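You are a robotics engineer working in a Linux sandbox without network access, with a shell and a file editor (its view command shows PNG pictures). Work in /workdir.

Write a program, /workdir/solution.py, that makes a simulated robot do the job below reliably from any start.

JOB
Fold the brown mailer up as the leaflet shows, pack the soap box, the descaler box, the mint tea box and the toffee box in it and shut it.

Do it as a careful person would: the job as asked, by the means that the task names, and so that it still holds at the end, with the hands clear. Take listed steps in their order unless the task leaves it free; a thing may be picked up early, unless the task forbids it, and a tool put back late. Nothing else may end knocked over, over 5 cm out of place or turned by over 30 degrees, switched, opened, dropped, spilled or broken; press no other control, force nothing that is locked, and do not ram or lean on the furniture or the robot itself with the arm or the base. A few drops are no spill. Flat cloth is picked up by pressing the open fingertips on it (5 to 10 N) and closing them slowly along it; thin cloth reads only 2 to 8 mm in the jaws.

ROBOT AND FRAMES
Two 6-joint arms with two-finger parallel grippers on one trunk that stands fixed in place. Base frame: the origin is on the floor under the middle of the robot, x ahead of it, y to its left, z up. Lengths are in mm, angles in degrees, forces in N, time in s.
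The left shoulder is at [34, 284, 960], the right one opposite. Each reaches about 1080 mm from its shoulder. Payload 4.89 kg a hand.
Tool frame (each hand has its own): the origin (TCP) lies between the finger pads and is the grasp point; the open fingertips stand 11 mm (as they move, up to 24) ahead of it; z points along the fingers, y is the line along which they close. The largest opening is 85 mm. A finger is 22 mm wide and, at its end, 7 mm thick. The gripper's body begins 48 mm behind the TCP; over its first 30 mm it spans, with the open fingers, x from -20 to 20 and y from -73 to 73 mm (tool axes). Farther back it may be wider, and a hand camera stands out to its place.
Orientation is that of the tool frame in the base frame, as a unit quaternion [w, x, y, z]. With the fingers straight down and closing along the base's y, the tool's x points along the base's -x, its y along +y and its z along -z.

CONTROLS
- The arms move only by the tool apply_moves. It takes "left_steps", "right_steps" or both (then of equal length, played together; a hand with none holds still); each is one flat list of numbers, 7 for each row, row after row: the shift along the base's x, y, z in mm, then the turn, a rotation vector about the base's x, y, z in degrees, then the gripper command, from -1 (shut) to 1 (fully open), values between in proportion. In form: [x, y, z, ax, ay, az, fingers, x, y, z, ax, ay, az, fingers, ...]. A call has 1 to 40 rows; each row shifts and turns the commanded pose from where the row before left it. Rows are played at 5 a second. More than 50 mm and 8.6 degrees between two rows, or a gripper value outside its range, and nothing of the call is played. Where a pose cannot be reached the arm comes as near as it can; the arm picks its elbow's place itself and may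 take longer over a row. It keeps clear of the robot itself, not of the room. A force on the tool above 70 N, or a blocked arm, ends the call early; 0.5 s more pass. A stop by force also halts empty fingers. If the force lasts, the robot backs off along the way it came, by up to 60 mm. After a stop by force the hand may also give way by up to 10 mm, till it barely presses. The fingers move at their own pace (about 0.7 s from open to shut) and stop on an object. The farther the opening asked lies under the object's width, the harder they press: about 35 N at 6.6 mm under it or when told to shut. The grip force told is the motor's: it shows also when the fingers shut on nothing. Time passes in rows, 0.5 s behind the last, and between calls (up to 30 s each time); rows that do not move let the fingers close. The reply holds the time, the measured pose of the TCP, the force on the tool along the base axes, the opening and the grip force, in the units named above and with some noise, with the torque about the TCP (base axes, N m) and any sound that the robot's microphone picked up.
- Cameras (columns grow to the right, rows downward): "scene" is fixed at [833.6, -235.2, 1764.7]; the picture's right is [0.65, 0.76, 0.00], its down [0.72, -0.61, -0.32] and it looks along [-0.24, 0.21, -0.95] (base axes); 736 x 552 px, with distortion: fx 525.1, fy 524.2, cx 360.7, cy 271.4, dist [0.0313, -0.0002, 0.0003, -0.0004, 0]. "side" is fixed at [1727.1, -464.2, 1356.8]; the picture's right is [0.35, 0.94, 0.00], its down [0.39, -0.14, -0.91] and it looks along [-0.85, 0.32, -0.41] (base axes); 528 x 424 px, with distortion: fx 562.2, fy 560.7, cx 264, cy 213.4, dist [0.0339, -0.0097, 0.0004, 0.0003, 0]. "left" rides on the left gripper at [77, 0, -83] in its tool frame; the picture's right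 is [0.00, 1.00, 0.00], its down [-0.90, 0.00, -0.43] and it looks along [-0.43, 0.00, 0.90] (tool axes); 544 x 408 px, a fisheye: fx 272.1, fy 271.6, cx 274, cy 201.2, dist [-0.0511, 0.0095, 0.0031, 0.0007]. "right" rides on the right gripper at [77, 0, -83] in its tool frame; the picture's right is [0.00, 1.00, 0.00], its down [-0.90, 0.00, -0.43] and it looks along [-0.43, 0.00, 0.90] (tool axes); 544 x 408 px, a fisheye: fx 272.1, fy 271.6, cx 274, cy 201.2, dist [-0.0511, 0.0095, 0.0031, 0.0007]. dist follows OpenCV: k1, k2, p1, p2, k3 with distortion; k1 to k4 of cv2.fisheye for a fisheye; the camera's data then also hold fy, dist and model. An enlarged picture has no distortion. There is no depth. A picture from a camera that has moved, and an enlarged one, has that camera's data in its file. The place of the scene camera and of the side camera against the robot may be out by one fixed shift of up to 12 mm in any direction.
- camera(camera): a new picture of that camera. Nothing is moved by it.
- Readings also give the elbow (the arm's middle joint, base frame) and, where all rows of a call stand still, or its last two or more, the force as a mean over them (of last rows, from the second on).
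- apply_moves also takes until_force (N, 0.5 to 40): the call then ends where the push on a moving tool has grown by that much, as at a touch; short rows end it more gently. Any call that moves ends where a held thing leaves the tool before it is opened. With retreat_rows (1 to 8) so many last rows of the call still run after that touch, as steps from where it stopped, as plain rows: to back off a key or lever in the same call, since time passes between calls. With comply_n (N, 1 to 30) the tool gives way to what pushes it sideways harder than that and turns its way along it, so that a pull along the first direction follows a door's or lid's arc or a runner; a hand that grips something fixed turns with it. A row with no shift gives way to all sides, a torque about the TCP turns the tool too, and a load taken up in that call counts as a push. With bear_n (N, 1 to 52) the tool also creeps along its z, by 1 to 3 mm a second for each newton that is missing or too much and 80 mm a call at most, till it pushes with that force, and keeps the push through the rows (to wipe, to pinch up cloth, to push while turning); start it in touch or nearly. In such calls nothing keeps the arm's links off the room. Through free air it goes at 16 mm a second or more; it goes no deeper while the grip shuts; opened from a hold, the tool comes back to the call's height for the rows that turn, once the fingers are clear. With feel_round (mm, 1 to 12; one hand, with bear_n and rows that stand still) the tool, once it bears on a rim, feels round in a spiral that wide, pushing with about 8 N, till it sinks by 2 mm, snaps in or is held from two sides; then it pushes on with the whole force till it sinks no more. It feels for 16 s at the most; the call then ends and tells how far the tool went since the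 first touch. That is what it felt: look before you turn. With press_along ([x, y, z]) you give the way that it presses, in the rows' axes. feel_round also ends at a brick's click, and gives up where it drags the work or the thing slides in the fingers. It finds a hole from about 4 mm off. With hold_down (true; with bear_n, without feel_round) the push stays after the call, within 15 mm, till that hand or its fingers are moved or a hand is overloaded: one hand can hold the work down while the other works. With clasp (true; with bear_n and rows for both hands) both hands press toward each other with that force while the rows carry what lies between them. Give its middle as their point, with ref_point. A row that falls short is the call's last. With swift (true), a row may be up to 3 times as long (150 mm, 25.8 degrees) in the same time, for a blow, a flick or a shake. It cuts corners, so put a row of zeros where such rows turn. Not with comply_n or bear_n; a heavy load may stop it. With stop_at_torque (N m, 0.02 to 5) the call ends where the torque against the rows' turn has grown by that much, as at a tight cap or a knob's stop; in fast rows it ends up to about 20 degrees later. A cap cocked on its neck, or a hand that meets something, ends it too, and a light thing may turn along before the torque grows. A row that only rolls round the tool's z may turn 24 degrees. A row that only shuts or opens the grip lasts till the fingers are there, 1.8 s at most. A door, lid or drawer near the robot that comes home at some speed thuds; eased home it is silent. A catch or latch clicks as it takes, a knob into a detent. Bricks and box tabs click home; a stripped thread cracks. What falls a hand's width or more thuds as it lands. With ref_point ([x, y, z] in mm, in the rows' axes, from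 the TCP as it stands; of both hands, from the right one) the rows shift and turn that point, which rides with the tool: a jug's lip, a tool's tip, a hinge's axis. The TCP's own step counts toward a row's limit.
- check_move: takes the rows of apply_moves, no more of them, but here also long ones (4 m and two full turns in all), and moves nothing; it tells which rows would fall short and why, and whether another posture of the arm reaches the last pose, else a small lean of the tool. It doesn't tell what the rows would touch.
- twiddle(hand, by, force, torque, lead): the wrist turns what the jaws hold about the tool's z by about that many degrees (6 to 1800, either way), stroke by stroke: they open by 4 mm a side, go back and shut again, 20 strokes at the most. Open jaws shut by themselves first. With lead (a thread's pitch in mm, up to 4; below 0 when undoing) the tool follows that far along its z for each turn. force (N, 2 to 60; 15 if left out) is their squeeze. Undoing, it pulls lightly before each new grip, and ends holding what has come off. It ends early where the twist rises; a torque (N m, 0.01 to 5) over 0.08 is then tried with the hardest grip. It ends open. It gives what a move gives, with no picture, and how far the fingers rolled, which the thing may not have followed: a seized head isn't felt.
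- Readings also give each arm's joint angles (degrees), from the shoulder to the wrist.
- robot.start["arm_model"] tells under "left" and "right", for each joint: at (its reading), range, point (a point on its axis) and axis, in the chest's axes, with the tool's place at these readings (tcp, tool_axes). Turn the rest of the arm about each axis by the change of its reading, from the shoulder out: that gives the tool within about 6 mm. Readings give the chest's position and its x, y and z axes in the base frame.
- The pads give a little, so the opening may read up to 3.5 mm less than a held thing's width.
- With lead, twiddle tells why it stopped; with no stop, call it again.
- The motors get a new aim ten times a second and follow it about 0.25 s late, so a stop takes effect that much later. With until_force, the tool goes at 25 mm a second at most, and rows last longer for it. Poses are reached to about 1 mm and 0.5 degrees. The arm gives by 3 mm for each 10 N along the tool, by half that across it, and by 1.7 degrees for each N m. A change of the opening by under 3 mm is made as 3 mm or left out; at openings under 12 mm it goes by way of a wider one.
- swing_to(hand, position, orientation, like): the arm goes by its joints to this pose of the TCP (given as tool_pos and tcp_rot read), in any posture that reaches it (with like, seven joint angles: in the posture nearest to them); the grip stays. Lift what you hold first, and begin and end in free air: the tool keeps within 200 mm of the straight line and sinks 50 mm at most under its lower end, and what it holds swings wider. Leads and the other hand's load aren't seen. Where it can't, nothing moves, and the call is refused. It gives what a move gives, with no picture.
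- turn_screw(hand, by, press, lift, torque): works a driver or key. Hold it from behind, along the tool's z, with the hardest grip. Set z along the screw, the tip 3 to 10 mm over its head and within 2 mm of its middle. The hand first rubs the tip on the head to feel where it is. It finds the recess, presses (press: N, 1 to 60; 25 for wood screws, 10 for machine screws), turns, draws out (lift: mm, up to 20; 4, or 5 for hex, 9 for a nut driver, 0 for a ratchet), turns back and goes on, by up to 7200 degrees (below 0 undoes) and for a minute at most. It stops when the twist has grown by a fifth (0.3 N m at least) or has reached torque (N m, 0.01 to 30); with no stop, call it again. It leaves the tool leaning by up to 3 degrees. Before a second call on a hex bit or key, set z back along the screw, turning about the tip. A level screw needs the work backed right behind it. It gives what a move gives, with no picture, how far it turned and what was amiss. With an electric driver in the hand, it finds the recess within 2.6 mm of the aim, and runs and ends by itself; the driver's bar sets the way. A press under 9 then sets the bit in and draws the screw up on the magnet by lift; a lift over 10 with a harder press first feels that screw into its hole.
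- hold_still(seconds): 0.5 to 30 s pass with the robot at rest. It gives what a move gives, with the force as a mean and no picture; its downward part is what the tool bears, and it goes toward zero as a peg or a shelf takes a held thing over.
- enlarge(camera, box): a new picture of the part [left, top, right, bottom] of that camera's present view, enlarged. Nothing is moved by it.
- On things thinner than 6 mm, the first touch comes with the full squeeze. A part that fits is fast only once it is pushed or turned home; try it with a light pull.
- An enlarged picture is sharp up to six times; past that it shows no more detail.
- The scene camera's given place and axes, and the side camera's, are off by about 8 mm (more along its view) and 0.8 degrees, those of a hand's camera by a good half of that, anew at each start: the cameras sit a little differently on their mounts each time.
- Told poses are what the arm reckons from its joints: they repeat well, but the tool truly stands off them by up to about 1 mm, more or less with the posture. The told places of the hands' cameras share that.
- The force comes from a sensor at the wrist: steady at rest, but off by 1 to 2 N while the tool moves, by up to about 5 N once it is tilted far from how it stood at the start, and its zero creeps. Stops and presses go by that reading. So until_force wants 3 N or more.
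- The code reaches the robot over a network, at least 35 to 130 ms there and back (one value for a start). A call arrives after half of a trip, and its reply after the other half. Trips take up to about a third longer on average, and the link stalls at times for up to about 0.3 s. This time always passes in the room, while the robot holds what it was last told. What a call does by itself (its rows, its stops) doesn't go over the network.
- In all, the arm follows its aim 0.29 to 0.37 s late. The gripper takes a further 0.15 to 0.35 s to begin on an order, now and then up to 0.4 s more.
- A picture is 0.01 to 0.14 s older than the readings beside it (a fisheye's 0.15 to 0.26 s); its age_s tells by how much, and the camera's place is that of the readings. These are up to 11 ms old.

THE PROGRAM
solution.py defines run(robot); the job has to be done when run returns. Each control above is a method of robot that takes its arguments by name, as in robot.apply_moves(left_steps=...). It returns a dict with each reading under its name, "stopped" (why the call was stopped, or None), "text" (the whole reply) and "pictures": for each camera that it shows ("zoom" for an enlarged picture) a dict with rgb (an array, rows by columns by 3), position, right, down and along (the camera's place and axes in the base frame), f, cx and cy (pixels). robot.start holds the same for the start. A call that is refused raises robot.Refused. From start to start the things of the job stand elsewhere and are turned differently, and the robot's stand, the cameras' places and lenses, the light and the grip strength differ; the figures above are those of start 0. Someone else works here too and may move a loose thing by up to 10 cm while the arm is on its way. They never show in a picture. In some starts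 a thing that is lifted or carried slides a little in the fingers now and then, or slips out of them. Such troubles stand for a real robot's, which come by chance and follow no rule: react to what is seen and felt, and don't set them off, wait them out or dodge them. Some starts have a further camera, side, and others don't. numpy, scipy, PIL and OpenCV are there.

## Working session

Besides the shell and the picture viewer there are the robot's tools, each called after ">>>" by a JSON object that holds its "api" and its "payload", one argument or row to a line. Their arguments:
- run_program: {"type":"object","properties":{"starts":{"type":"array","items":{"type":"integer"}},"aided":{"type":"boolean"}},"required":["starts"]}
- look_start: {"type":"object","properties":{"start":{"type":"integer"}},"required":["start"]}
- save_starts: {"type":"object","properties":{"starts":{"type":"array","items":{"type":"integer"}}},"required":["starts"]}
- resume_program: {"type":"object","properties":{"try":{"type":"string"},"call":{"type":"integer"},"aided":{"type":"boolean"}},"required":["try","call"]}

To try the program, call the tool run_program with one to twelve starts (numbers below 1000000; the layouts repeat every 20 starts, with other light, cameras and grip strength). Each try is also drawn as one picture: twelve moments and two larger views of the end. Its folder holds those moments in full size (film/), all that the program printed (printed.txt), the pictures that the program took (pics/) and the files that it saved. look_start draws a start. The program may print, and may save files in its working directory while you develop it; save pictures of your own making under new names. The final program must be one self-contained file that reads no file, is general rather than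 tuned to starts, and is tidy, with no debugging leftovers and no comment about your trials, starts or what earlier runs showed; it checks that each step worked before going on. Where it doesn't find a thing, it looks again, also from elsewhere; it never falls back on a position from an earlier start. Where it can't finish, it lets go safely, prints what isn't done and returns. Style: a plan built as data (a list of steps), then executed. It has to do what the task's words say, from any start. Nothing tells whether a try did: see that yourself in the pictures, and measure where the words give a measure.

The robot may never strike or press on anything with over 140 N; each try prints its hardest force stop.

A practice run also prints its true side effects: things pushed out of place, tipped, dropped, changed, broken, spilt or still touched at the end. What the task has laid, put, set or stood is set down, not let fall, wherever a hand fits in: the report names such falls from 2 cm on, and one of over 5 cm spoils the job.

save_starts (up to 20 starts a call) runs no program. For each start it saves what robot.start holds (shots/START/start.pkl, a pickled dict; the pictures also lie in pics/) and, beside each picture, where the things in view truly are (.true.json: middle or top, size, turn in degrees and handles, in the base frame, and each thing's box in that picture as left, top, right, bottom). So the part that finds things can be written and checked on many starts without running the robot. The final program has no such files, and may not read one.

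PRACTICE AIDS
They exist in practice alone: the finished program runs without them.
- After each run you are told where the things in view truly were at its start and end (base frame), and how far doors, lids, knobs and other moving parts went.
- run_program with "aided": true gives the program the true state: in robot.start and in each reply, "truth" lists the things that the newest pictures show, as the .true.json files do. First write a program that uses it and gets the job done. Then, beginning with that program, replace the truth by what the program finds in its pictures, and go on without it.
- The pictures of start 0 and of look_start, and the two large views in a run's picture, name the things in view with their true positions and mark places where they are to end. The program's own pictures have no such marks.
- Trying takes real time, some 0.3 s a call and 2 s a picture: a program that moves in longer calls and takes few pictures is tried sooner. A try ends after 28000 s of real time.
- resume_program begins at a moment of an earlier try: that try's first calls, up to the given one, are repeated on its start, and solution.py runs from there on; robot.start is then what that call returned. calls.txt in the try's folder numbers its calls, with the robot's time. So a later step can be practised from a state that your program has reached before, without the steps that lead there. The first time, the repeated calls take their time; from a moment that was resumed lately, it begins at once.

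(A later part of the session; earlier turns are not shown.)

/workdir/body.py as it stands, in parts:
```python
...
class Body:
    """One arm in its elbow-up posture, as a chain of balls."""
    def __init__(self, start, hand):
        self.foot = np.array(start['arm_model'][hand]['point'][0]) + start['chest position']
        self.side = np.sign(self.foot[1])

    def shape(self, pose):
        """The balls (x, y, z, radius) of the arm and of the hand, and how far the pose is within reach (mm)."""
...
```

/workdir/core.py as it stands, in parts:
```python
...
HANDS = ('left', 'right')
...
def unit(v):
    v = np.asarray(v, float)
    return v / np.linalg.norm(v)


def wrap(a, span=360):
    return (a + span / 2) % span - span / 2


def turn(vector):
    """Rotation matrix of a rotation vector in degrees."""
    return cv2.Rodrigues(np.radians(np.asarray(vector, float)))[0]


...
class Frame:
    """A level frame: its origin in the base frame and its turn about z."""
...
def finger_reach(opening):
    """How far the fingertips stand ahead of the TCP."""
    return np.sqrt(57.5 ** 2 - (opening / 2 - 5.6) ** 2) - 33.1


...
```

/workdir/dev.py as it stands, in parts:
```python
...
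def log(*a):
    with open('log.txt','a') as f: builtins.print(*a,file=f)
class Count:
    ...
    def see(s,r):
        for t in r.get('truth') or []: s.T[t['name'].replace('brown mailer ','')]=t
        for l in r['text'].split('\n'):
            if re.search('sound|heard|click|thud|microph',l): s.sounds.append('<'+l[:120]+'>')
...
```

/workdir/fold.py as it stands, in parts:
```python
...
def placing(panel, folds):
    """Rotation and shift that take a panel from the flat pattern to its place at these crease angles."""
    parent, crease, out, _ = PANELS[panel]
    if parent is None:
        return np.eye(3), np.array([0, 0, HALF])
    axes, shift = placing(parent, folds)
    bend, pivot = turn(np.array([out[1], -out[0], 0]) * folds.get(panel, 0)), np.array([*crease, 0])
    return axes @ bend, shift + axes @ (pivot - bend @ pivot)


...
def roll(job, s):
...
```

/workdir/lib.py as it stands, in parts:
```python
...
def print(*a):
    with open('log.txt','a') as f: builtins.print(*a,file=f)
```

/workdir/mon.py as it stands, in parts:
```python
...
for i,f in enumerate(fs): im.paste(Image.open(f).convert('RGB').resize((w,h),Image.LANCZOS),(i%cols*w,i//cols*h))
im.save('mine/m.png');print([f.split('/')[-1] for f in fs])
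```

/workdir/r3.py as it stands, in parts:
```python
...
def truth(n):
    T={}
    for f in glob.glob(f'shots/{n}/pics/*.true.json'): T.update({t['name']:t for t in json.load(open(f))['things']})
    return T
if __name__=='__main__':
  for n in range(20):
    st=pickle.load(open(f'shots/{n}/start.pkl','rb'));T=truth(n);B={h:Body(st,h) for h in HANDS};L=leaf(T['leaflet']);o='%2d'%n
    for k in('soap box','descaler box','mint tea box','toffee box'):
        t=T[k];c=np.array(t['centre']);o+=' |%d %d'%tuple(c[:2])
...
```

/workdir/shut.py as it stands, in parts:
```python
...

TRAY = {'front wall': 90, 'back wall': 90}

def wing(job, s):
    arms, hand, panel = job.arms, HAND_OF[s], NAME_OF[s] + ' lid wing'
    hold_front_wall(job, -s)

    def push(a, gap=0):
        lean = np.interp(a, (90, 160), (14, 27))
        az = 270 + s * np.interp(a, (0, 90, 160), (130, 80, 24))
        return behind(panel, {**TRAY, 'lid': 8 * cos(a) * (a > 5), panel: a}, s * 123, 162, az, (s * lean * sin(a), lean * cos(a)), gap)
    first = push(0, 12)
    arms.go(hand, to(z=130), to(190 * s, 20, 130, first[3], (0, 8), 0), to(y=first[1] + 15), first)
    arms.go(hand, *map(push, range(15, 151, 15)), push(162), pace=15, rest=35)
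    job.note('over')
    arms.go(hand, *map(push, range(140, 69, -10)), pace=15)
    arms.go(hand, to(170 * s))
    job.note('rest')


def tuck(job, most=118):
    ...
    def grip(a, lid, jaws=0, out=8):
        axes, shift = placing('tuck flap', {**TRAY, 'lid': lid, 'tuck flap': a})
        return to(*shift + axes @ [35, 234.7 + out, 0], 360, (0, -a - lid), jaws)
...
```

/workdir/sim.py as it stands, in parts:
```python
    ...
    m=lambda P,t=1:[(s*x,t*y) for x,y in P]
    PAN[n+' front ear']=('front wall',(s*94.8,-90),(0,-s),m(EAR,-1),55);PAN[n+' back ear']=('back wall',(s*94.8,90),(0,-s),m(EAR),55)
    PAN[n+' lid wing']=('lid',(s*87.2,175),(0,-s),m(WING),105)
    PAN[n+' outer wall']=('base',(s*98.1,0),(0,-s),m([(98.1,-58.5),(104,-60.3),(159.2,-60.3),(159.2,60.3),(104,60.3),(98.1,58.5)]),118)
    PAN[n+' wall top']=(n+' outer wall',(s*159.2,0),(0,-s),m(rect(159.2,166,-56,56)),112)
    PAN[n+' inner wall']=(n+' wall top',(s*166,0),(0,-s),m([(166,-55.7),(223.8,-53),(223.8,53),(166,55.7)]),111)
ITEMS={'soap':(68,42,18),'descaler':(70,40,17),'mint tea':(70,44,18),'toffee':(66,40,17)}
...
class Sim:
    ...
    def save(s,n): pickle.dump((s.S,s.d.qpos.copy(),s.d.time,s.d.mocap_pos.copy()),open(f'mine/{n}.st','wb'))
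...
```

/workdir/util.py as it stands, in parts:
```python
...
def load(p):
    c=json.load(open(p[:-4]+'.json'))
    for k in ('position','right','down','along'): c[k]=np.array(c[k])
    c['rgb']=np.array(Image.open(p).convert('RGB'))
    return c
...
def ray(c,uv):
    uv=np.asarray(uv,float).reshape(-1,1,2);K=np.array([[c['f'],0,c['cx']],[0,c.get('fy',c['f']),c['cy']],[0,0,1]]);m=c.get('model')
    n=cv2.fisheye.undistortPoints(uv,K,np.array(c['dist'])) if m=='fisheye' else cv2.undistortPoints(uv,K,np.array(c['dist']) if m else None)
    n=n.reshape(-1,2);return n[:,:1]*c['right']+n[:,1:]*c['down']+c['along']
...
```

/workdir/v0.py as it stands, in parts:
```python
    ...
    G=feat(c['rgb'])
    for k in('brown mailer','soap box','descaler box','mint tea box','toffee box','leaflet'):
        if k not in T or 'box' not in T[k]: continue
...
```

```bash
cd /workdir
cat > things.py <<'E'


# ---------------------------------------------------------------- the things of the job

# The mailer's frame: origin under the middle of its base, x to its right, y toward its lid.
SIDE = {-1: 'left', 1: 'right'}
HALF = 1.5      # half the card's thickness
CARD = (0.19, 0.26)     # a colour is log(red / green) and log(green / blue), less the table's
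BOXES = {'soap box': ((68, 42, 18), (0.31, -0.07)), 'descaler box': ((70, 40, 17), (-0.34, -0.33)),
         'mint tea box': ((70, 44, 18), (-0.41, 0.36)), 'toffee box': ((66, 40, 17), (0.21, 0.9))}


def rectangle(x0, x1, y0, y1):
    return [(x0, y0), (x1, y0), (x1, y1), (x0, y1)]


def prism(outline, z0, z1):
    return np.array([(x, y, z) for z in (z0, z1) for x, y in outline], float)


def cutting_pattern():
    """Each panel of the flat mailer: its parent, a point of its crease, the way out from the crease, its corners."""
    ear = [(94.8, 62), (145, 62), (148.8, 66), (148.8, 101.5), (124, 115), (94.8, 117.3)]
    wing = [(87.2, 122.7), (95, 124), (105, 129), (114, 137), (122, 146), (130, 157), (138.4, 171),
            (138.4, 209.5), (87.2, 227.5)]
    tuck = [(82.3, 234.7), (82.3, 266), (80.5, 275), (75.5, 283), (68, 288), (59, 289.7)]
    panels = {
        'base': (None, (0, 0), (0, 1), rectangle(-98.1, 98.1, -59, 59)),
        'front wall': ('base', (0, -59), (0, -1), rectangle(-94.8, 94.8, -119.1, -59)),
        'back wall': ('base', (0, 59), (0, 1), rectangle(-94.8, 94.8, 59, 120)),
        'lid': ('back wall', (0, 120), (0, 1), rectangle(-87.2, 87.2, 120, 234.7)),
        'tuck flap': ('lid', (0, 234.7), (0, 1), tuck + [(-x, y) for x, y in tuck[::-1]])}
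    for s, side in SIDE.items():
        for name, parent, crease, outline in (
                ('front ear', 'front wall', 94.8, [(x, -y) for x, y in ear]),
                ('back ear', 'back wall', 94.8, ear),
                ('lid wing', 'lid', 87.2, wing),
                ('outer wall', 'base', 98.1, rectangle(98.1, 159.2, -60.3, 60.3)),
                ('wall top', side + ' outer wall', 159.2, rectangle(159.2, 166, -56, 56)),
                ('inner wall', side + ' wall top', 166, [(166, -55.7), (223.8, -53), (223.8, 53), (166, 55.7)]),
                ('front tab', side + ' inner wall', 223.8, rectangle(223.8, 226.8, -42, -20)),
                ('back tab', side + ' inner wall', 223.8, rectangle(223.8, 226.8, 20, 42))):
            panels[side + ' ' + name] = (parent, (s * crease, 0), (s, 0), [(s * x, y) for x, y in outline])
    return {name: (*panel[:3], prism(panel[3], -HALF, HALF)) for name, panel in panels.items()}


PANELS = cutting_pattern()


def placing(panel, folds):
    """Rotation and shift that take a panel from the flat pattern to its place at these crease angles."""
    parent, crease, out, _ = PANELS[panel]
    if parent is None:
        return np.eye(3), np.array([0, 0, HALF])
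    axes, shift = placing(parent, folds)
    bend, pivot = turn(np.array([out[1], -out[0], 0]) * folds.get(panel, 0)), np.array([*crease, 0])
    return axes @ bend, shift + axes @ (pivot - bend @ pivot)


def panel_corners(panel, folds):
    axes, shift = placing(panel, folds)
    return PANELS[panel][3] @ axes.T + shift


class Thing:
    """Convex solids of one colour. The state holds their place (x, y, yaw) and, for the mailer, its crease angles."""

    def __init__(self, name, colour, shape, yaws):
        self.name, self.colour, self.shape, self.yaws = name, colour, shape, yaws
        self.state = {}

    @property
    def place(self):
        return np.array([self.state[key] for key in ('x', 'y', 'yaw')])

    @place.setter
    def place(self, place):
        self.state.update(zip(('x', 'y', 'yaw'), place))

    def solids(self, state, table):
        frame = Frame([state['x'], state['y'], table], state['yaw'])
        return [frame.out(solid) for solid in self.shape(state)]


def new_mailer():
    return Thing('mailer', CARD, lambda folds: [panel_corners(panel, folds) for panel in PANELS], range(-180, 180, 5))


def new_box(name):
    (length, width, height), colour = BOXES[name]
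    block = prism(rectangle(-length / 2, length / 2, -width / 2, width / 2), 0, height)
    return Thing(name, colour, lambda state: [block], range(0, 180, 12))


def new_leaflet():
    board = np.array([(-210, -96, 0), (210, -96, 0), (210, 96, 265), (-210, 96, 265)])
    return Thing('leaflet', None, lambda state: [board], range(-30, 31, 3))
E
cat > see.py <<'E'


# ---------------------------------------------------------------- seeing

CELL = 4    # mm a cell of the plan view
PLAN = np.stack(np.meshgrid(np.arange(100., 1300, CELL), np.arange(-620., 720, CELL), indexing='ij'), -1)


def on_level(points, z):
    return np.concatenate([points, np.full((*np.shape(points)[:-1], 1), z)], -1)


def lookup(image, pixels):
    pixels = np.clip(pixels, -9, 9999).astype(np.float32)
    return cv2.remap(image, pixels[..., 0], pixels[..., 1], cv2.INTER_LINEAR)


class View:
    """One picture. `mounts` holds, by camera and axis, how far each camera sits off its told place."""

    def __init__(self, camera, picture, mounts, arms):
        self.camera, self.picture, self.mounts = camera, picture, mounts
        self.place = np.array(picture['position'], float)
        self.axes = np.array([picture[axis] for axis in ('right', 'down', 'along')], float)
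        red, green, blue = np.log(cv2.GaussianBlur(np.float32(picture['rgb']), (0, 0), 0.7) + 4).transpose(2, 0, 1)
        self.tones = np.dstack([red - green, green - blue, (red + green + blue) / 3])
        self.clear = np.ones(red.shape, np.float32)
        if picture.get('model') == 'fisheye':
            self.clear = cv2.erode(np.float32(self.tones[..., 2] > 2.3), np.ones((15, 15)))
        for ball, pixel in zip(arms, self.pixels(arms[:, :3])):
            size = (ball[3] + 6) / np.linalg.norm(ball[:3] - self.place)
            if size < 0.7 and np.abs(pixel).max() < 3000:
                cv2.circle(self.clear, tuple(map(int, pixel)), int(1.2 * picture['f'] * np.arcsin(size)), 0, -1)

    def pixels(self, points, mounts=None):
        picture, mount = self.picture, [(mounts or self.mounts)[self.camera, i] for i in range(6)]
        local = ((points - self.place) @ self.axes.T - mount[:3]) @ turn(mount[3:])
        x, y, z = np.moveaxis(local, -1, 0)
        k = picture['dist'] if picture.get('model') else np.zeros(5)
        if picture.get('model') == 'fisheye':
            aside = np.hypot(x, y) + 1e-9
            angle = np.arctan2(aside, z)
            gain = angle * np.polyval([*k[::-1], 1], angle ** 2) / aside
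            u, v = x * gain, y * gain
        else:
            x, y = x / np.maximum(z, 1), y / np.maximum(z, 1)
            r2 = np.minimum(x * x + y * y, 2)
            gain = 1 + k[0] * r2 + k[1] * r2 ** 2 + k[4] * r2 ** 3 + 2 * (k[2] * y + k[3] * x)
            u, v = x * gain + k[3] * r2, y * gain + k[2] * r2
        return np.stack([picture['f'] * u + picture['cx'], picture.get('fy', picture['f']) * v + picture['cy']], -1)

    def table_tone(self, points):
        """The tone of the bare table among these points, some of which may lie on card."""
        pixels = self.pixels(points)
        tones = lookup(self.tones, pixels)[lookup(self.clear, pixels) == 1]
        tones = tones[tones[:, 2] > np.median(tones[:, 2]) - 0.6]
        order = np.argsort(tones[:, 0] + tones[:, 1])
        return np.median(tones[order[len(order) // 10:len(order) * 3 // 10]], 0)

    def likeness(self, colour):
        """From 1 where the picture has this colour (None: white) to -1 where it has another; 0 where it is hidden."""
        if colour is None:
            return np.clip(self.tones[..., 2] * 5 - 1, np.minimum(self.likeness(CARD), 0), 1) * self.clear
        ratio = (self.tones[..., 0] + 1j * self.tones[..., 1]) / complex(*colour)
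        off = np.maximum(np.abs(ratio.imag) - 0.12, 0)
        return np.float32(np.clip(2 * (np.minimum(ratio.real, 1) - off) - 1, -1, 1) * self.clear)

    def rim(self, solids):
        """Points round the solids' silhouette, as weights of their corners, and the way out there in the picture."""
        corners = np.vstack(solids)
        pick, first = np.eye(len(corners)), 0
        covered, blends, normals = np.zeros_like(self.clear), [], []
        for solid in solids:
            rays = (solid - self.place) @ self.axes.T
            ahead = unit(rays.mean(0))
            right = unit(np.cross([0, 1, 0], ahead))
            flat = rays @ np.c_[right, np.cross(ahead, right)] / (rays @ ahead)[:, None]
            hull = cv2.convexHull(np.float32(flat * 1000), returnPoints=False).ravel() + first
            first += len(solid)
            ends = np.roll(hull, -1)
            counts = np.int32(np.linalg.norm(corners[ends] - corners[hull], axis=1) / 4) + 1
            share = np.concatenate([np.arange(count) / count for count in counts])
            along = np.repeat(pick[ends] - pick[hull], counts, 0)
            blend = np.repeat(pick[hull], counts, 0) + share[:, None] * along
            pixels = self.pixels(blend @ corners)
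            cv2.fillPoly(covered, [np.int32(np.clip(pixels, -999, 1999) * 8)], 1, shift=3)
            normal = (self.pixels((blend + along / 100) @ corners) - pixels) @ [[0, -1], [1, 0]]
            blends.append(blend[share > 0])
            normals.append((normal / (np.hypot(*normal.T)[:, None] + 1e-12))[share > 0])
        blend, normal = np.vstack(blends), np.vstack(normals)
        beside = self.pixels(blend @ corners)[:, None] + np.array([-3, 2.5, 5])[:, None] * normal[:, None]
        free = (lookup(covered, beside)[:, 1:].max(1) < 0.5) & (lookup(self.clear, beside).min(1) == 1)
        return blend[free], normal[free]


def edge_offsets(likeness, pixels, normals, reach):
    """How far along each normal the colour ends, in pixels; NaN where there is no clean edge within reach."""
    steps = np.arange(-reach - 4, reach + 5)
    profile = lookup(likeness, pixels[:, None] + steps[:, None] * normals[:, None])
    runs = np.lib.stride_tricks.sliding_window_view(profile, 8, axis=1)
    clean = (runs[..., 3] > 0) & (runs[..., 4] <= 0) & (runs[..., :3].mean(2) > 0.2) & (runs[..., 5:].mean(2) < -0.4)
    offsets = np.where(clean, steps[3:-4] + runs[..., 3] / np.maximum(runs[..., 3] - runs[..., 4], 1e-6), np.inf)
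    nearest = offsets[np.arange(len(pixels)), np.abs(offsets).argmin(1)]
    return np.where(np.isfinite(nearest), nearest, np.nan)


def fit(thing, views, table, spreads):
    """Draws the thing's silhouette onto the edges in the views by changing the values named in `spreads`,
    each about as far as its spread. Gives the values and, for each view, how many rim points match of how many."""
    values = {**dict.fromkeys(spreads, 0), **views[0].mounts, **thing.state}
    keys, spread = list(spreads), np.array(list(spreads.values()), float)
    start, likenesses = np.array([values[key] for key in keys]), [view.likeness(thing.colour) for view in views]
    for reach in (30, 30, 20, 20, 12, 12, 8, 8, 5, 5, 3, 3):
        trials = [values] + [{**values, key: values[key] + 0.05} for key in keys]
        solids = [thing.solids(trial, table) for trial in trials]
        corners = [np.vstack(each) for each in solids]
        now = np.array([values[key] for key in keys])
        stiffness, pull, matches = np.diag(spread ** -2.), (start - now) / spread ** 2, []
        for view, likeness in zip(views, likenesses):
            blend, normals = view.rim(solids[0])
            if not len(blend):
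                matches.append((0, 0))
                continue
            pixels = np.array([view.pixels(blend @ each, trial) for each, trial in zip(corners, trials)])
            offsets = edge_offsets(likeness, pixels[0], normals, reach)
            seen = np.isfinite(offsets)
            slopes = ((pixels[1:] - pixels[0]) * normals).sum(2)[:, seen] / 0.05
            weights = 1 / (reach ** 2 / 4 + 2 * offsets[seen] ** 2) / 2
            stiffness += slopes * weights @ slopes.T
            pull += slopes * weights @ offsets[seen]
            matches.append((np.sum(np.abs(offsets[seen]) < 2.5), len(blend)))
            view.debug = pixels[0], normals, offsets
        values.update(zip(keys, now + np.linalg.solve(stiffness, pull)))
    return values, np.array(matches)


def search(thing, view, table, allowed):
    """The place among the allowed cells of the plan at which the thing's silhouette covers its colour best."""
    plan = lookup(view.likeness(thing.colour), view.pixels(on_level(PLAN, table)))
    near = [thing.state.get(key, middle) for key, middle in zip('xy', PLAN[allowed].mean(0))]
    found = []
    for yaw in thing.yaws:
        solids = thing.solids({**thing.state, 'x': near[0], 'y': near[1], 'yaw': yaw}, table)
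        rays = [solid - view.place for solid in solids]
        shadows = [(view.place[:2] + ray[:, :2] * (table - view.place[2]) / ray[:, 2:] - near) / CELL for ray in rays]
        half = min(int(np.abs(np.vstack(shadows)).max()) + 8, 140)
        inside = np.zeros((2 * half + 1,) * 2, np.float32)
        for shadow in shadows:
            cv2.fillConvexPoly(inside, cv2.convexHull(np.int32((shadow[:, ::-1] + half) * 8)), 1, shift=3)
        around = cv2.dilate(inside, np.ones((11, 11))) - inside
        scores = cv2.filter2D(plan, -1, inside / inside.sum() - around / around.sum(), borderType=cv2.BORDER_CONSTANT)
        found.append((scores[allowed].max(), *PLAN[allowed][scores[allowed].argmax()], yaw))
    return max(found)[1:]
E
cat > v1.py <<'E'
import sys,time,glob,json
for fn in('core.py','body.py','things.py','see.py'): exec(open(fn).read())
from util import load
from r3 import truth
from PIL import Image
ARM={'arm_model':{'left':{'point':[[60,420,0]]},'right':{'point':[[60,-420,0]]}},'chest position':[0,0,960]}
B={h:Body(ARM,h) for h in HANDS}
def handpose(c,jaws=85):
    A=np.array([c[k] for k in('right','down','along')]);T=np.array([[0,1,0],[-.903,0,-.43],[-.43,0,.903]]);ax=A.T@T
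    tcp=c['position']-ax@[77,0,-83];lev=np.hypot(*ax[:2,2])+1e-12;lean=-ax[:2,2]/lev*np.degrees(np.arctan2(lev,-ax[2,2]));cam=turn([lean[1],-lean[0],0])@ax[:,0]
    return np.r_[tcp+ax[:,2]*finger_reach(jaws),np.degrees(np.arctan2(cam[1],cam[0])),lean,jaws]
def mkview(p,mounts,tones,near=None,jaws=85):
    c=load(p);cam=p[:-4].split('_')[-1].replace('zoom','scene')
    arms=np.vstack(B[cam].shape(handpose(c,jaws))[:2]) if cam in HANDS else np.zeros((0,4))
    v=View(cam,c,mounts,arms)
    if cam not in tones:
        m=(np.abs(PLAN-(675,-25))<(325,145)).all(2);tones[cam]=v.table_tone(on_level(PLAN[m],740)[None])
    v.tones-=tones[cam];return v
def draw(views,cols=3,w=640,out='mine/m.png'):
    h=w*3//4;im=Image.new('RGB',(cols*w,h*(-(-len(views)//cols))))
    for i,v in enumerate(views):
        k=w/v.picture['rgb'].shape[1];I=cv2.resize(v.picture['rgb'],None,fx=k,fy=k,interpolation=cv2.INTER_CUBIC)
        for P,N,O in getattr(v,'all',[v.debug] if hasattr(v,'debug') else []):
          for p,n,o in zip(P,N,O):
            q=tuple(np.int32(((p+.5)*k-.5)*8).tolist());cv2.circle(I,q,8,(0,255,0) if abs(o)<1 else (255,255,0) if abs(o)<2.5 else (255,0,0),-1,shift=3)
        im.paste(Image.fromarray(I),(i%cols*w,i//cols*h))
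    im.save(out)
POSE={'x':30,'y':30,'yaw':10}
def MS(*cams): return {(c,i):(8 if i<3 else .8)*(1 if c=='scene' else .5) for c in cams for i in range(6)}
if __name__=='__main__':
  for n in map(int,sys.argv[1:]):
    T=truth(n);d=f'runs/029_start{n}/pics/';mounts={(c,i):0. for c in('scene',)+HANDS for i in range(6)};tones={}
    fs=[f for f in sorted(glob.glob(d+'*.png')) if '000_' not in f];V=[mkview(f,mounts,tones) for f in fs]
    m=new_mailer();t=time.time();al=(np.abs(PLAN-(700,50))<(500,450)).all(2)
    m.place=search(m,V[0],740,al);t1=time.time()-t;tm=T['brown mailer'];tp=np.r_[tm['centre'][:2],tm['yaw']]
    c0=m.place-tp
    views=[V[1],V[2],V[3],V[4],V[7]]
    val,mt=fit(m,views,740,{**POSE,**MS('scene',*HANDS)});mounts.update({k:val[k] for k in mounts});m.state.update({k:val[k] for k in POSE})
    print(n,'coarse',c0,'fine',np.round(m.place-tp,1),np.round(mt[:,0]/mt[:,1],2),'t %.1f %.1f'%(t1,time.time()-t),'rms',[round(float(np.nanstd(v.debug[2])),2) for v in views],'mean',[round(float(np.nanmean(v.debug[2])),2) for v in views])
    print('   ',*[np.round([mounts[c,i] for i in range(6)],1) for c in('scene',)+HANDS])
    o=''
    for k in list(BOXES)+['leaflet']:
        b=new_box(k) if k in BOXES else new_leaflet();b.place=search(b,V[0],740,al);tp=np.r_[T[k]['centre'][:2],T[k]['yaw']]
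        for vs in [V[:1]]+([[V[5+list(BOXES).index(k)]]] if k in list(BOXES)[:2] else []):
            val,mt=fit(b,vs,740,POSE);e=np.array([val[q] for q in POSE])-tp;e[2]=wrap(e[2],180);o+=' %s%s %d/%d'%(k[:4],np.round(e,1),*mt[0])
    print('   ',o)
  draw(views+[V[5]])
E
python v1.py 3 5 8 9 11 13
```

```text
3 coarse [ 5. 12.  2.] fine [-0.4 -0.3  0.3] [0.81 0.72 0.93 0.89 0.84] t 0.5 1.3 rms [0.44, 0.34, 0.4, 0.41, 0.4] mean [0.19, 0.21, 0.03, 0.04, 0.02]
    [-5.8  6.2  7.7 -0.3  0.   0.7] [-2.1  2.  -3.  -0.1  0.  -0.1] [-3.8 -0.9  1.5 -0.6 -0.7 -0.1]
     soap[1.  0.8 0. ] 60/62 soap[-1.  -0.2  0.2] 60/60 desc[ 2.3 -1.3  1.2] 62/62 desc[-0.6 -1.1  0.7] 62/62 mint[-2.1  0.1 -0.6] 62/62 toff[-0.8 -0.8 -0.4] 58/58 leaf[-2.3 -0.3  0.1] 167/198
5 coarse [-14.  15.  -2.] fine [-0.9  0.5 -0.7] [0.97 0.98 0.98 0.99 0.99] t 0.4 1.2 rms [0.45, 0.49, 0.63, 0.63, 0.39] mean [0.14, -0.27, 0.02, -0.17, 0.02]
    [13.5  1.8  3.9  0.1  0.3  0.1] [-3.4  0.6 -3.2 -0.1 -0.1  0.2] [ 0.1 -1.1  2.  -0.3  0.6  0. ]
     soap[0.4 0.1 0.4] 60/60 soap[-1.  -0.2 -0.2] 15/62 desc[ 0.3  2.4 -0.1] 62/62 desc[-1.7  0.7  1.1] 62/62 mint[-4.4  0.6 -0.7] 63/64 toff[-3.6 -0.1 -1.3] 60/60 leaf[1.2 9.6 1. ] 49/328
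8 coarse [16.  8.  0.] fine [-0.5  0.7 -0.4] [0.98 0.98 1.   0.98 0.98] t 0.5 1.3 rms [0.48, 0.34, 0.4, 0.35, 0.39] mean [0.13, -0.01, 0.13, 0.07, 0.1]
    [ 10.1   8.6 -13.6  -0.4  -0.8   0.6] [-0.   0.9  9.2 -0.3 -0.1  0.2] [ 1.  -1.3 -7.1  0.2  0.2 -0. ]
     soap[ 1.3  1.5 -0.7] 62/62 soap[-0.7  0.7  0. ] 60/60 desc[0.9 2.6 1.4] 62/62 desc[-0.2  0.3  0.2] 62/62 mint[-0.5  0.3 -0.8] 62/62 toff[-2.1  1.2  1.1] 58/58 leaf[ 2.5  0.4 -0.3] 192/370
9 coarse [  9. -11.   0.] fine [ 0.9  0.4 -0.3] [0.98 0.97 0.97 0.97 0.98] t 0.5 1.3 rms [0.44, 0.32, 0.39, 0.32, 0.37] mean [0.17, -0.03, 0.09, 0.04, 0.02]
    [-6.5  2.6 16.   0.4 -0.3 -0.4] [ 2.  -1.8 -0.9  0.1  0.1 -0.1] [-2.4  1.1 -5.7 -0.1  0.2  0. ]
     soap[2.8 1.8 1.7] 60/60 soap[-0.   0.9  0.4] 62/62 desc[3.2 0.5 0. ] 60/60 desc[ 0.1  1.  -0.2] 60/60 mint[-2.4  1.2 -0.1] 63/63 toff[-1.7  0.8  0.4] 58/58 leaf[ 2.4  2.6 -0.2] 159/271
11 coarse [5. 3. 1.] fine [-0.2  0.1 -0.6] [0.98 0.94 0.98 0.96 1.  ] t 0.5 1.2 rms [0.55, 0.56, 0.39, 0.58, 0.47] mean [0.17, 0.14, 0.12, -0.03, 0.06]
    [ 1.6 -9.1  5.1 -0.3 -0.4 -0.3] [ 2.6  0.3 -3.9  0.3 -0.3  0.3] [ 2.3  2.4  6.9 -0.4 -0.   0.2]
     soap[-0.3  0.9 -1.6] 62/62 soap[-1.1 -0.5  0.3] 62/62 desc[ 0.5  0.7 -1.3] 62/62 desc[-0.7  0.2 -0.3] 61/62 mint[-3.5 -0.8 -0.2] 64/64 toff[-3.3 -1.4 -0. ] 60/60 leaf[-0.6 -0.7 -0.6] 174/372
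13 coarse [ 4. 11.  0.] fine [ 0.1 -1.4  0.2] [0.96 0.92 0.98 0.98 0.92] t 0.4 1.1 rms [0.44, 0.42, 0.43, 0.44, 0.37] mean [0.11, 0.03, 0.0, -0.01, 0.06]
    [-0.8 18.7 -6.2  0.4 -0.   0.5] [-4.6  2.5  3.9 -0.1  0.2  0.1] [-3.2  0.3 -4.4 -0.3 -0.3 -0. ]
     soap[ 1.8 -1.3  0.7] 62/62 soap[20.7 -3.8  3.3] 13/62 desc[ 1.9 -0.3 -0.6] 60/60 desc[ 0.1 -0.9 -0.8] 60/60 mint[-0.1 -2.7 -0.7] 63/63 toff[-1.1 -2.3 -0.3] 58/58 leaf[1.8 0.9 0. ] 146/210
```

View /workdir/mine/m.png

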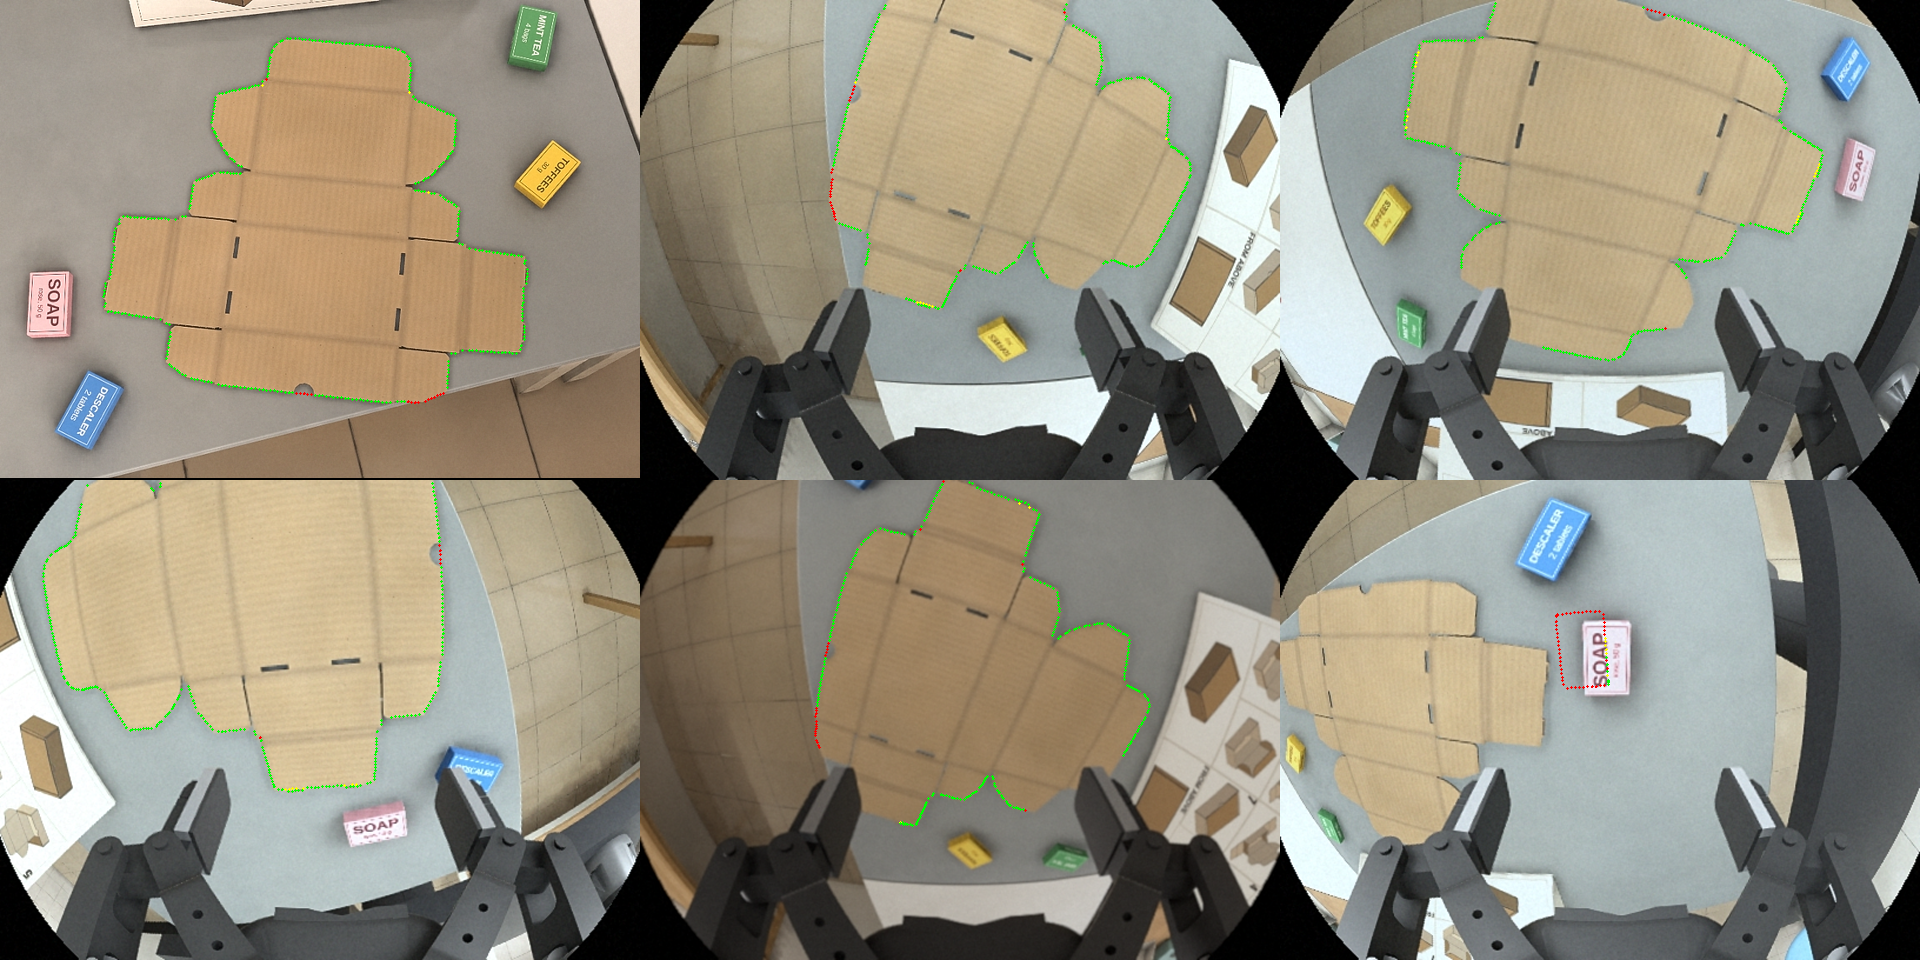

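```bash
cd /workdir && cat dry.py; python - <<'E'
from PIL import Image;import numpy as np,glob
for n in (3,5,8,9,11,13):
    I=np.array(Image.open(f'runs/029_start{n}/pics/013_right.png').convert('RGB'));print(n,np.percentile(I[125:175,265:290].reshape(-1,3),70,axis=0),np.median(I[125:175,310:320].reshape(-1,3),0),I.max((0,1)))
E
python r2.py
```

```text
"""kinematic dry run: clearances per stage for working poses"""
import sys
for fn in('core.py','body.py','fold.py','shut.py'): exec(compile(open(fn).read(),fn,'exec'))
ARM={'arm_model':{'left':{'point':[[60,420,0]]},'right':{'point':[[60,-420,0]]}},'chest position':[0,0,960]}
B={h:Body(ARM,h) for h in HANDS}
class Dry(Arms):
    def __init__(s): s.frame=Frame();s.aim={HAND_OF[k]:aside(k) for k in(-1,1)};s.rec=[]
    def play(s,paths,**o):
        for i in range(min(map(len,paths.values()))):
            for h in paths: s.aim[h]=paths[h][i]
            r=np.array([s.aim[h] for h in HANDS])
            if not s.rec or np.abs((r-s.rec[-1])*[1,1,1,1,4,4,0]).max()>14: s.rec.append(r)
        return 'until_force' not in o
    def tip(s,h): return s.aim[h][:3]
    def opening(s,h): return 3
class J:
    def __init__(j): j.arms=Dry();j.holder=None
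    def note(j,*a):pass
    def locate(j):pass
def record(stages):
    j=J();out={}
    for st in stages: j.arms.rec=[];exec(st);out[st]=j.arms.rec
    return out
def clear(rec,x,edge,D,yaw=-90,foot=385):
    F=Frame([x,edge+D,740],yaw);u,v=np.meshgrid(np.linspace(350,980,33),np.linspace(0,1,17));L=np.c_[u.ravel(),edge+foot+v.ravel()*193,740+v.ravel()*265,np.full(u.size,3)];m=[]
    for r in rec:
        S=[B[h].shape(F.pose_out(p)) for h,p in zip(HANDS,r)]
        m.append([min(gap_between(np.vstack(S[0][:2]),S[1][0]),gap_between(S[0][0],S[1][1])),gap_between(S[0][1],S[1][1]),S[0][2],S[1][2],gap_between(np.vstack(S[0][:2]),L),np.linalg.norm(S[1][0][-5,:2]-B['right'].foot[:2])-260])
    return ' '.join('%s%d'%(k,v) for k,v in zip(('A','H','l','r','F','b'),np.min(m,0)) if v<25)
if __name__=='__main__':
    R=record(sys.argv[1].split(';'));P=eval(sys.argv[2])
    print(' '*22,*['%-17s'%str(p).replace(' ','') for p in P])
    for k,rec in R.items(): print('%-22s'%k[:22],*['%-17s'%clear(rec,*p) for p in P])
3 [251. 199. 218.] [66. 70. 73.] [255 255 255]
5 [250. 204. 204.] [157. 157. 148.] [255 247 255]
8 [223. 165. 168.] [96. 97. 92.] [255 255 255]
9 [253. 184. 175.] [141.  129.  114.5] [255 238 215]
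11 [254. 196. 204.] [115. 120. 118.] [255 255 255]
13 [238. 233. 245.] [166. 177. 178.] [255 255 255]
 0 M(632 -95 -5) Lf(562 314 5) |433 116 |303 104 |987 -96 R981:15w |829 18 R885:0w
 1 M(681 -97 35) Lf(582 346 1) |330 -59 |420 142 |997 -136 R979:20l |809 192 R967:15l
 2 M(677 -83 -25) Lf(613 376 6) |389 -51 |517 174 |931 152 R1041:35l |1010 -46 R1020:25w
 3 M(595 -172 -37) Lf(631 262 9) |335 -166 |294 -24 |878 -154 R860:0w |941 -1 R975:20l
 4 M(694 -76 14) Lf(645 394 -2) |371 -41 |467 12 |889 86 R971:15l |986 129 R1076:55l
 5 M(666 -83 7) Lf(710 331 -3) |470 40 |369 -123 |992 -144 R972:20w |963 -20 R987:20l
 6 M(732 11 53) Lf(590 381 5) |382 -87 |421 19 |898 255 R1075:45w |996 48 R1046:30w
 7 M(616 -46 -32) Lf(586 322 4) |304 -139 |352 91 |994 -120 R980:20l |951 16 R991:15w
 8 M(600 -48 0) Lf(644 370 -4) |348 99 |375 -150 |787 141 R918:0l |959 -9 R988:20l
 9 M(675 -65 -20) Lf(686 348 0) |447 -163 |363 83 |1002 -89 R998:20w |996 62 R1052:35w
10 M(690 -101 -8) Lf(571 332 1) |282 -30 |472 104 |867 147 R986:20w |1005 90 R1073:- L1001:20l
11 M(679 73 149) Lf(769 327 -3) |381 -16 |379 102 |1063 -136 R1042:30w |965 -43 R980:15l
12 M(659 -203 -27) Lf(702 233 -1) |313 8 |293 -137 |929 -19 R957:15w |933 82 R1007:- L936:-
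13 M(676 -103 -20) Lf(760 319 -7) |392 -59 |414 -180 |989 121 R1075:- L976:- |956 -44 R971:10w
14 M(649 -125 -12) Lf(582 340 0) |326 112 |515 133 |979 -124 R965:15l |940 43 R994:15w
15 M(594 -103 -8) Lf(577 334 4) |427 129 |278 -99 |969 -142 R950:10w |893 63 R962:15l
16 M(628 -80 -2) Lf(682 317 -6) |338 -109 |402 107 |937 -102 R933:5w |902 95 R987:20l
17 M(604 20 36) Lf(710 387 0) |298 27 |339 278 |868 54 R936:5w |941 167 R1058:40l
18 M(655 -78 -16) Lf(619 365 6) |369 144 |514 136 |1025 155 R1123:- L1000:- |890 20 R939:5w
19 M(645 -119 12) Lf(654 291 -1) |316 80 |357 -54 |950 -151 R929:5w |827 97 R925:0w
```

```bash
cd /workdir && for yaw in 12 -10 -30 -50 -70; do python dry.py 'front_wall(j)' "[(x,e,D,$yaw) for x in (590,700) for e,D in ((-380,40),(-260,60),(-176,80))]"; done; grep -h . runs/021_start0/log.txt runs/022_start0/log.txt runs/026_start0/log.txt| cut -c1-170
```

```text
                       (590,-380,40,12)  (590,-260,60,12)  (590,-176,80,12)  (700,-380,40,12)  (700,-260,60,12)  (700,-176,80,12) 
front_wall(j)          A-63 l19 r17      A-36              A-47              A-89 l-20 r8 F23  A-86 r-14         A-59 r-43        
                       (590,-380,40,-10) (590,-260,60,-10) (590,-176,80,-10) (700,-380,40,-10) (700,-260,60,-10) (700,-176,80,-10)
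front_wall(j)          A-36                                                  A-72              A-10 r22          r2               
                       (590,-380,40,-30) (590,-260,60,-30) (590,-176,80,-30) (700,-380,40,-30) (700,-260,60,-30) (700,-176,80,-30)
front_wall(j)                                                                                                                     
                       (590,-380,40,-50) (590,-260,60,-50) (590,-176,80,-50) (700,-380,40,-50) (700,-260,60,-50) (700,-176,80,-50)
front_wall(j)                                                                                                                     
                       (590,-380,40,-70) (590,-260,60,-70) (590,-176,80,-70) (700,-380,40,-70) (700,-260,60,-70) (700,-176,80,-70)
front_wall(j)                                                                F16                                                  
#5 t55 held (551 -150 742 -23 0) L(-0 -1 -1) R(-0 -1 -0) fw=89 rfe=-9 lfe=-9
#7 t61 carried (520 -195 742 -90 0) L(0 -1 -1) R(1 -0 -0)
#15 t80 up (520 -196 741 -90 0) L(-5 -6 29) R(2 2 -1) bw=61 fw=82 lid=10
#16 t82 rest (521 -196 741 -90 0) L(-4 -6 29) R(1 0 0) bw=26 lid=0
#21 t95 up (521 -196 742 -90 0) L(-3 -9 38) R(1 1 1) lid=7 liw=1
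#22 t98 rest (521 -196 742 -90 0) L(-2 -9 38) R(1 -0 -0) lid=1
#25 t115 over (518 -196 741 -90 0) L(-1 -8 38) R(-3 6 7) bw=145 lbe=-22 rbe=-22
#28 t122 rest (518 -196 742 -90 0) L(0 -1 -1) R(0 0 0) bw=84 lbe=-8 rbe=-8
#32 t129 held (518 -196 742 -90 0) L(0 -1 -1) R(-0 -1 -0) bw=83 fw=90 row=-2
#33 t131 carried (521 -171 742 -90 0) L(0 -1 -0) R(1 -0 0)
right 2.8 0.0 [ 61. -59.  34. 360.  12.  -0.   0.] [-211.  -27.  131.  205.  -10.    0.    0.]
#2 t141 over (521 -171 742 -91 0) L(0 -2 -1) R(1 -0 0) rfe=-9 fw=89 row=-1 rbe=-8 bw=76 llw=1 lbe=149 lfe=-9 lid=1
#4 t146 rest (521 -170 742 -90 0) L(1 -2 -2) R(1 -0 0) lbe=84
#6 t156 over (520 -170 742 -90 0) L(-0 -0 -1) R(1 -1 0) lfe=153
#8 t159 rest (521 -170 742 -90 0) L(1 -1 -1) R(0 -1 0) lfe=86
#14 t170 held (521 -170 742 -90 0) L(0 -1 -1) R(-0 -1 -1)
#16 t181 over (522 -169 742 -89 0) L(-0 -1 -1) R(0 -2 -0) rbe=148
#18 t186 rest (521 -170 742 -90 0) L(-0 -1 -1) R(-0 0 -0) rbe=83
#20 t196 over (521 -170 742 -90 0) L(-0 -1 -1) R(1 0 -1) rfe=153
#22 t199 rest (521 -170 742 -90 0) L(1 -1 -1) R(0 -1 -0) rfe=86
#25 t203 tilted (521 -169 754 -90 7) L(1 -1 -1) R(0 -0 0) low=6
#27 t207 level (522 -169 742 -90 0) L(-1 -0 -1) R(2 -1 -1) row=29 rwt=10 riw=9 low=0
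#28 t212 up (522 -170 742 -90 0) L(-0 -0 -0) R(1 -1 -1) rfe=89 row=88 rwt=7 rbe=89 riw=6
#29 t214 rest (521 -170 742 -90 0) L(0 -0 -1) R(0 0 -1) rwt=1 riw=1
#30 t216 carried (521 -135 742 -90 0) L(0 -1 -1) R(1 0 -1)
#34 t227 held (520 -135 742 -90 0) L(0 -1 -1) R(1 0 -0) rfe=86 row=46 rbe=83
FAILED Failed('the arm was stopped: stopped in row 11 (left hand): the arm was blocked (forearm on something outside); the commanded pose is now the measured one') [('run
#35 t230 fail (520 -136 742 -90 1) L(-0 -1 -1) R(0 0 -0)
#2 t289 top -94.4 -3.1 65.9 (580 -195 742 -90 0) L(-0 0 0) R(-0 -0 -1) liw=98 low=89 lwt=80 lfe=89 rfe=86 fw=90 row=44 rwt=1 rbe=83 llw=1 <heard: click, click>
#3 t291 press -94.6 -2.9 65.2 (580 -196 742 -90 0) L(-1 -3 8) R(-0 0 -1)
#4 t293 press -94.1 -2.8 64.7 (580 -196 742 -90 0) L(-0 -2 16) R(-1 1 -2) liw=95 lwt=83
#5 t295 press -93.4 -2.7 63.8 (580 -196 742 -90 0) L(-1 -4 24) R(-1 1 -2) liw=88 lwt=91
#6 t296 rest (580 -195 742 -90 0) L(-0 -0 -1) R(-0 -1 -1) lwt=90
#10 t307 held (580 -196 742 -90 0) L(-0 -1 -1) R(-0 -0 -1) riw=1 bw=87
#11 t309 carried (580 -119 742 -90 0) L(1 -0 0) R(0 -1 -0) lid=1
#14 t316 nudged (579 -119 742 -90 0) L(-0 -1 -0) R(0 0 -1) bw=89
#16 t323 up (580 -119 742 -90 0) L(-1 -1 -0) R(1 -0 -1) rfe=89 row=87 rwt=3 rbe=89 riw=3
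#17 t326 over (580 -119 742 -90 0) L(1 -0 0) R(-1 -1 3) row=90 rwt=99 riw=30
#18 t329 down (580 -120 742 -90 0) L(1 0 -0) R(-2 0 1) riw=59
#21 t335 pinch 9.6 (580 -120 742 -90 0) L(1 -1 -1) R(-2 -0 -1) rwt=81 riw=98 <heard: click, click>
#23 t337 loose (580 -119 742 -90 0) L(-1 -0 -1) R(-1 -1 -1) riw=97
#25 t343 top 95.1 -2.9 65.4 (580 -119 742 -90 0) L(-0 -0 -1) R(0 -0 0)
#26 t345 press 94.9 -2.9 64.9 (580 -119 742 -90 0) L(-1 -0 -1) R(1 -1 7)
#27 t347 press 94.3 -2.9 64.7 (580 -119 742 -90 0) L(-0 0 -1) R(0 -3 16) rwt=83 riw=96
#28 t349 press 94.4 -3.0 64.1 (580 -119 742 -90 0) L(0 1 -1) R(-0 -6 26) rwt=90 riw=88
#29 t350 rest (580 -119 742 -90 0) L(0 -1 -1) R(-1 -1 -1)
```

```bash
cd /workdir && for r in 021 022 023 024 025 026 027 028; do echo "-- $r"; sed -n '/^def exp/,$p' runs/${r}_start0/solution.py | cut -c1-260; done; cut -c1-150 runs/027_start0/log.txt runs/028_start0/log.txt; grep -h "nudged\|rest" runs/02[345]_start0/log.txt | cut -c1-150
```

```text
-- 021
def exp(j):
    a=j.arms
    hold_front_wall(j,-1);j.zoom('scene')
    carry(j,520,-195,-90);j.zoom('scene',(0,60,0),300)
    a.jaws('left',30);j.holder=None;a.go('left',to(z=100));j.locate()
    hold(j,'left',-10,22,180,(-25,0),above=100);j.locate()
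    raise_lid(j);back_wall(j);j.zoom('side')
    hold_front_wall(j,1);carry(j,520,-170,-90);j.zoom('scene')
-- 022
def exp(j):
    a=j.arms;log(j.holder,a.opening('right'),a.opening('left'),a.pose('right').round(),a.pose('left').round());j.holder='right'
    ears(j,-1);j.zoom();ears(j,1);j.zoom()
    outer_wall(j,1);carry(j,520,-135,-90);outer_wall(j,-1);j.zoom()
    roll(j,-1);j.zoom();roll(j,1);j.zoom()
-- 023
def exp(j):
    a=j.arms;log(j.holder)
    carry(j,580,-195,-90);outer_wall(j,-1,25);j.zoom()
    roll(j,-1);j.zoom();hold_front_wall(j,-1);carry(j,580,-130,-90);roll(j,1);j.zoom()
-- 024
def exp(j):
    a=j.arms;s=-1;j.note('start',*a.tip('left'),a.opening('left'),a.reading['left_gripper_force']);log(a.reading['text'][:1500])
    j.r.camera(camera='right');j.r.camera(camera='left');j.zoom('scene',(-90,0,20),70);j.zoom('side',(-90,0,40),90)
    a.aim['left'][6]=0;a.aim['left']=a.measured('left')
    for k in range(3):
        a.shift('left',z=2);j.note('lift',*a.tip('left'),a.opening('left'))
    for l in(4,8,12):
        a.go('left',to(lean=(s*l,-5)));j.note('lean',*a.tip('left'),a.opening('left'))
    j.r.camera(camera='right')
-- 025
def exp(j):
    a=j.arms;s=-1;h='left';n=lambda t:j.note(t,*a.tip(h),a.opening(h));n('start')
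    at = lambda x, z, w, lean=0: to(s * (x + w / 2 * cos(lean)), -3, z - w / 2 * sin(lean), 270, (s * lean, -5), w)
    a.go(h,at(68,20,34,-3),pace=8);n('a')
    a.go(h,at(72,14,34,-7),pace=8);n('b')
    for p in(at(77,15,28,-6),at(82,17,22,-4),at(86,19,16,-2),at(90,21,10,0)):
        a.go(h,p,pace=8);n('c')
    a.go(h,to(s*94.7,jaws=0),rest=3);n('pinch');j.r.camera(camera=h)
    a.shift(h,z=-4,pace=2);n('down')
    a.jaws(h,14);n('loose')
    a.jaws(h,30);n('open');j.r.camera(camera=h)
-- 026
def exp(j):
    arms=j.arms;s=-1;hand='left';job=j
    arms.go(hand, to(z=85), to(jaws=0), rest=3)
    job.note('top', *arms.feel(hand, z=-25))
    for force in (8, 16, 25):
        arms.bear(hand, force)
        job.note('press', *arms.tip(hand))
    arms.go(hand, to(z=100))
    job.note('rest')
    hold_front_wall(j,-1);carry(j,580,-120,-90);roll(j,1);arms.go('right',aside(1));j.zoom()
-- 027
def exp(j):
    wing(j,1);wing(j,-1);j.zoom();tuck(j);j.zoom('side',(0,0,100),150)
-- 028
def exp(j):
    shut_lid(j);j.arms.move({HAND_OF[s]:[aside(s)] for s in(-1,1)})
    for i in range(2): j.arms.call('hold_still',seconds=15);j.note('wait')
    j.zoom(half=130);j.zoom('side',(0,0,50),130)
#3 t369 over (581 -118 742 -90 0) L(-1 1 -1) R(-0 -2 -1) lfe=89 lwt=90 liw=89 low=89 fw=89 bw=89 llw=1 rlw=159 lid=-2 rwt=90 rbe=89 row=89 riw=88
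#5 t374 rest (580 -119 742 -90 0) L(-0 -0 -1) R(-0 -0 -0) rlw=94
#9 t385 held (580 -119 742 -90 0) L(-0 -1 -1) R(0 -0 -1) lid=-1 rfe=89
#12 t402 over (581 -120 742 -91 0) L(-0 -2 -1) R(1 1 0) llw=158 lid=-2
#14 t406 rest (580 -119 742 -90 0) L(-1 -1 -0) R(-0 -0 -1) llw=94
#19 t416 held (580 -119 742 -90 0) L(-0 -0 -1) R(-1 -1 -1) lid=-1 lbe=89
#20 t420 pinch 2.8 (580 -120 742 -90 0) L(-1 -1 -1) R(-0 -0 -1) lid=0
#21 t428 over (580 -120 742 -90 0) L(-1 1 1) R(-2 -2 4) lid=-34 tf=115
#23 t435 rest (580 -120 742 -90 0) L(-0 -0 -1) R(0 1 -0) lid=-14 tf=65
#5 t443 held -101.1 -30.2 62.5 (580 -120 741 -90 0) L(-1 -4 15) R(-1 -0 -1) lwt=90 liw=89 low=90 fw=89 tf=65 llw=94 bw=90 lid=-14 rfe=89 rlw=94 rwt=90
#7 t448 tipped (580 -120 741 -90 0) L(-1 -4 15) R(-1 0 2) lid=53
#8 t450 astride (580 -120 741 -90 0) L(-1 -4 14) R(-1 0 1)
#9 t452 half (580 -120 741 -90 0) L(-1 -3 15) R(-1 -2 2) tf=79
#10 t454 bent (580 -120 741 -90 0) L(-0 -2 14) R(-1 -4 4) tf=104 lid=54
#11 t457 in (581 -120 741 -90 0) L(-1 -2 14) R(0 0 6) tf=103 lid=67 riw=89
#14 t461 down (581 -120 741 -90 0) L(-1 -2 14) R(-2 1 3) tf=95 lid=83
#18 t475 pressed 15.0 -64.6 59.1 (578 -121 741 -92 0) L(-1 -2 14) R(0 2 10) tf=88 lid=91
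#20 t479 free (578 -121 741 -92 0) L(-0 -0 -2) R(-0 -0 0)
#22 t497 wait (578 -121 741 -92 0) L(-0 -0 -0) R(-1 0 -1) row=89
#23 t512 wait (578 -121 741 -92 0) L(-0 -0 -0) R(-1 -0 -1)
#7 t244 rest (580 -196 742 -90 0) L(0 -1 -1) R(0 -0 -0) liw=1 lwt=1
#12 t254 nudged (580 -195 742 -90 0) L(0 -1 -1) R(0 0 -1) bw=84 lid=1
#25 t277 rest (580 -195 742 -90 0) L(-0 -0 -0) R(-0 -0 -0) liw=40 lwt=55 lfe=86 low=51 lbe=84
#34 t298 nudged (579 -130 742 -90 0) L(-0 -0 -0) R(-0 -0 -0) bw=83
#47 t321 rest (579 -130 742 -90 1) L(-0 -1 -1) R(-1 -0 -1) rfe=86 rwt=52 rbe=83 riw=43
```

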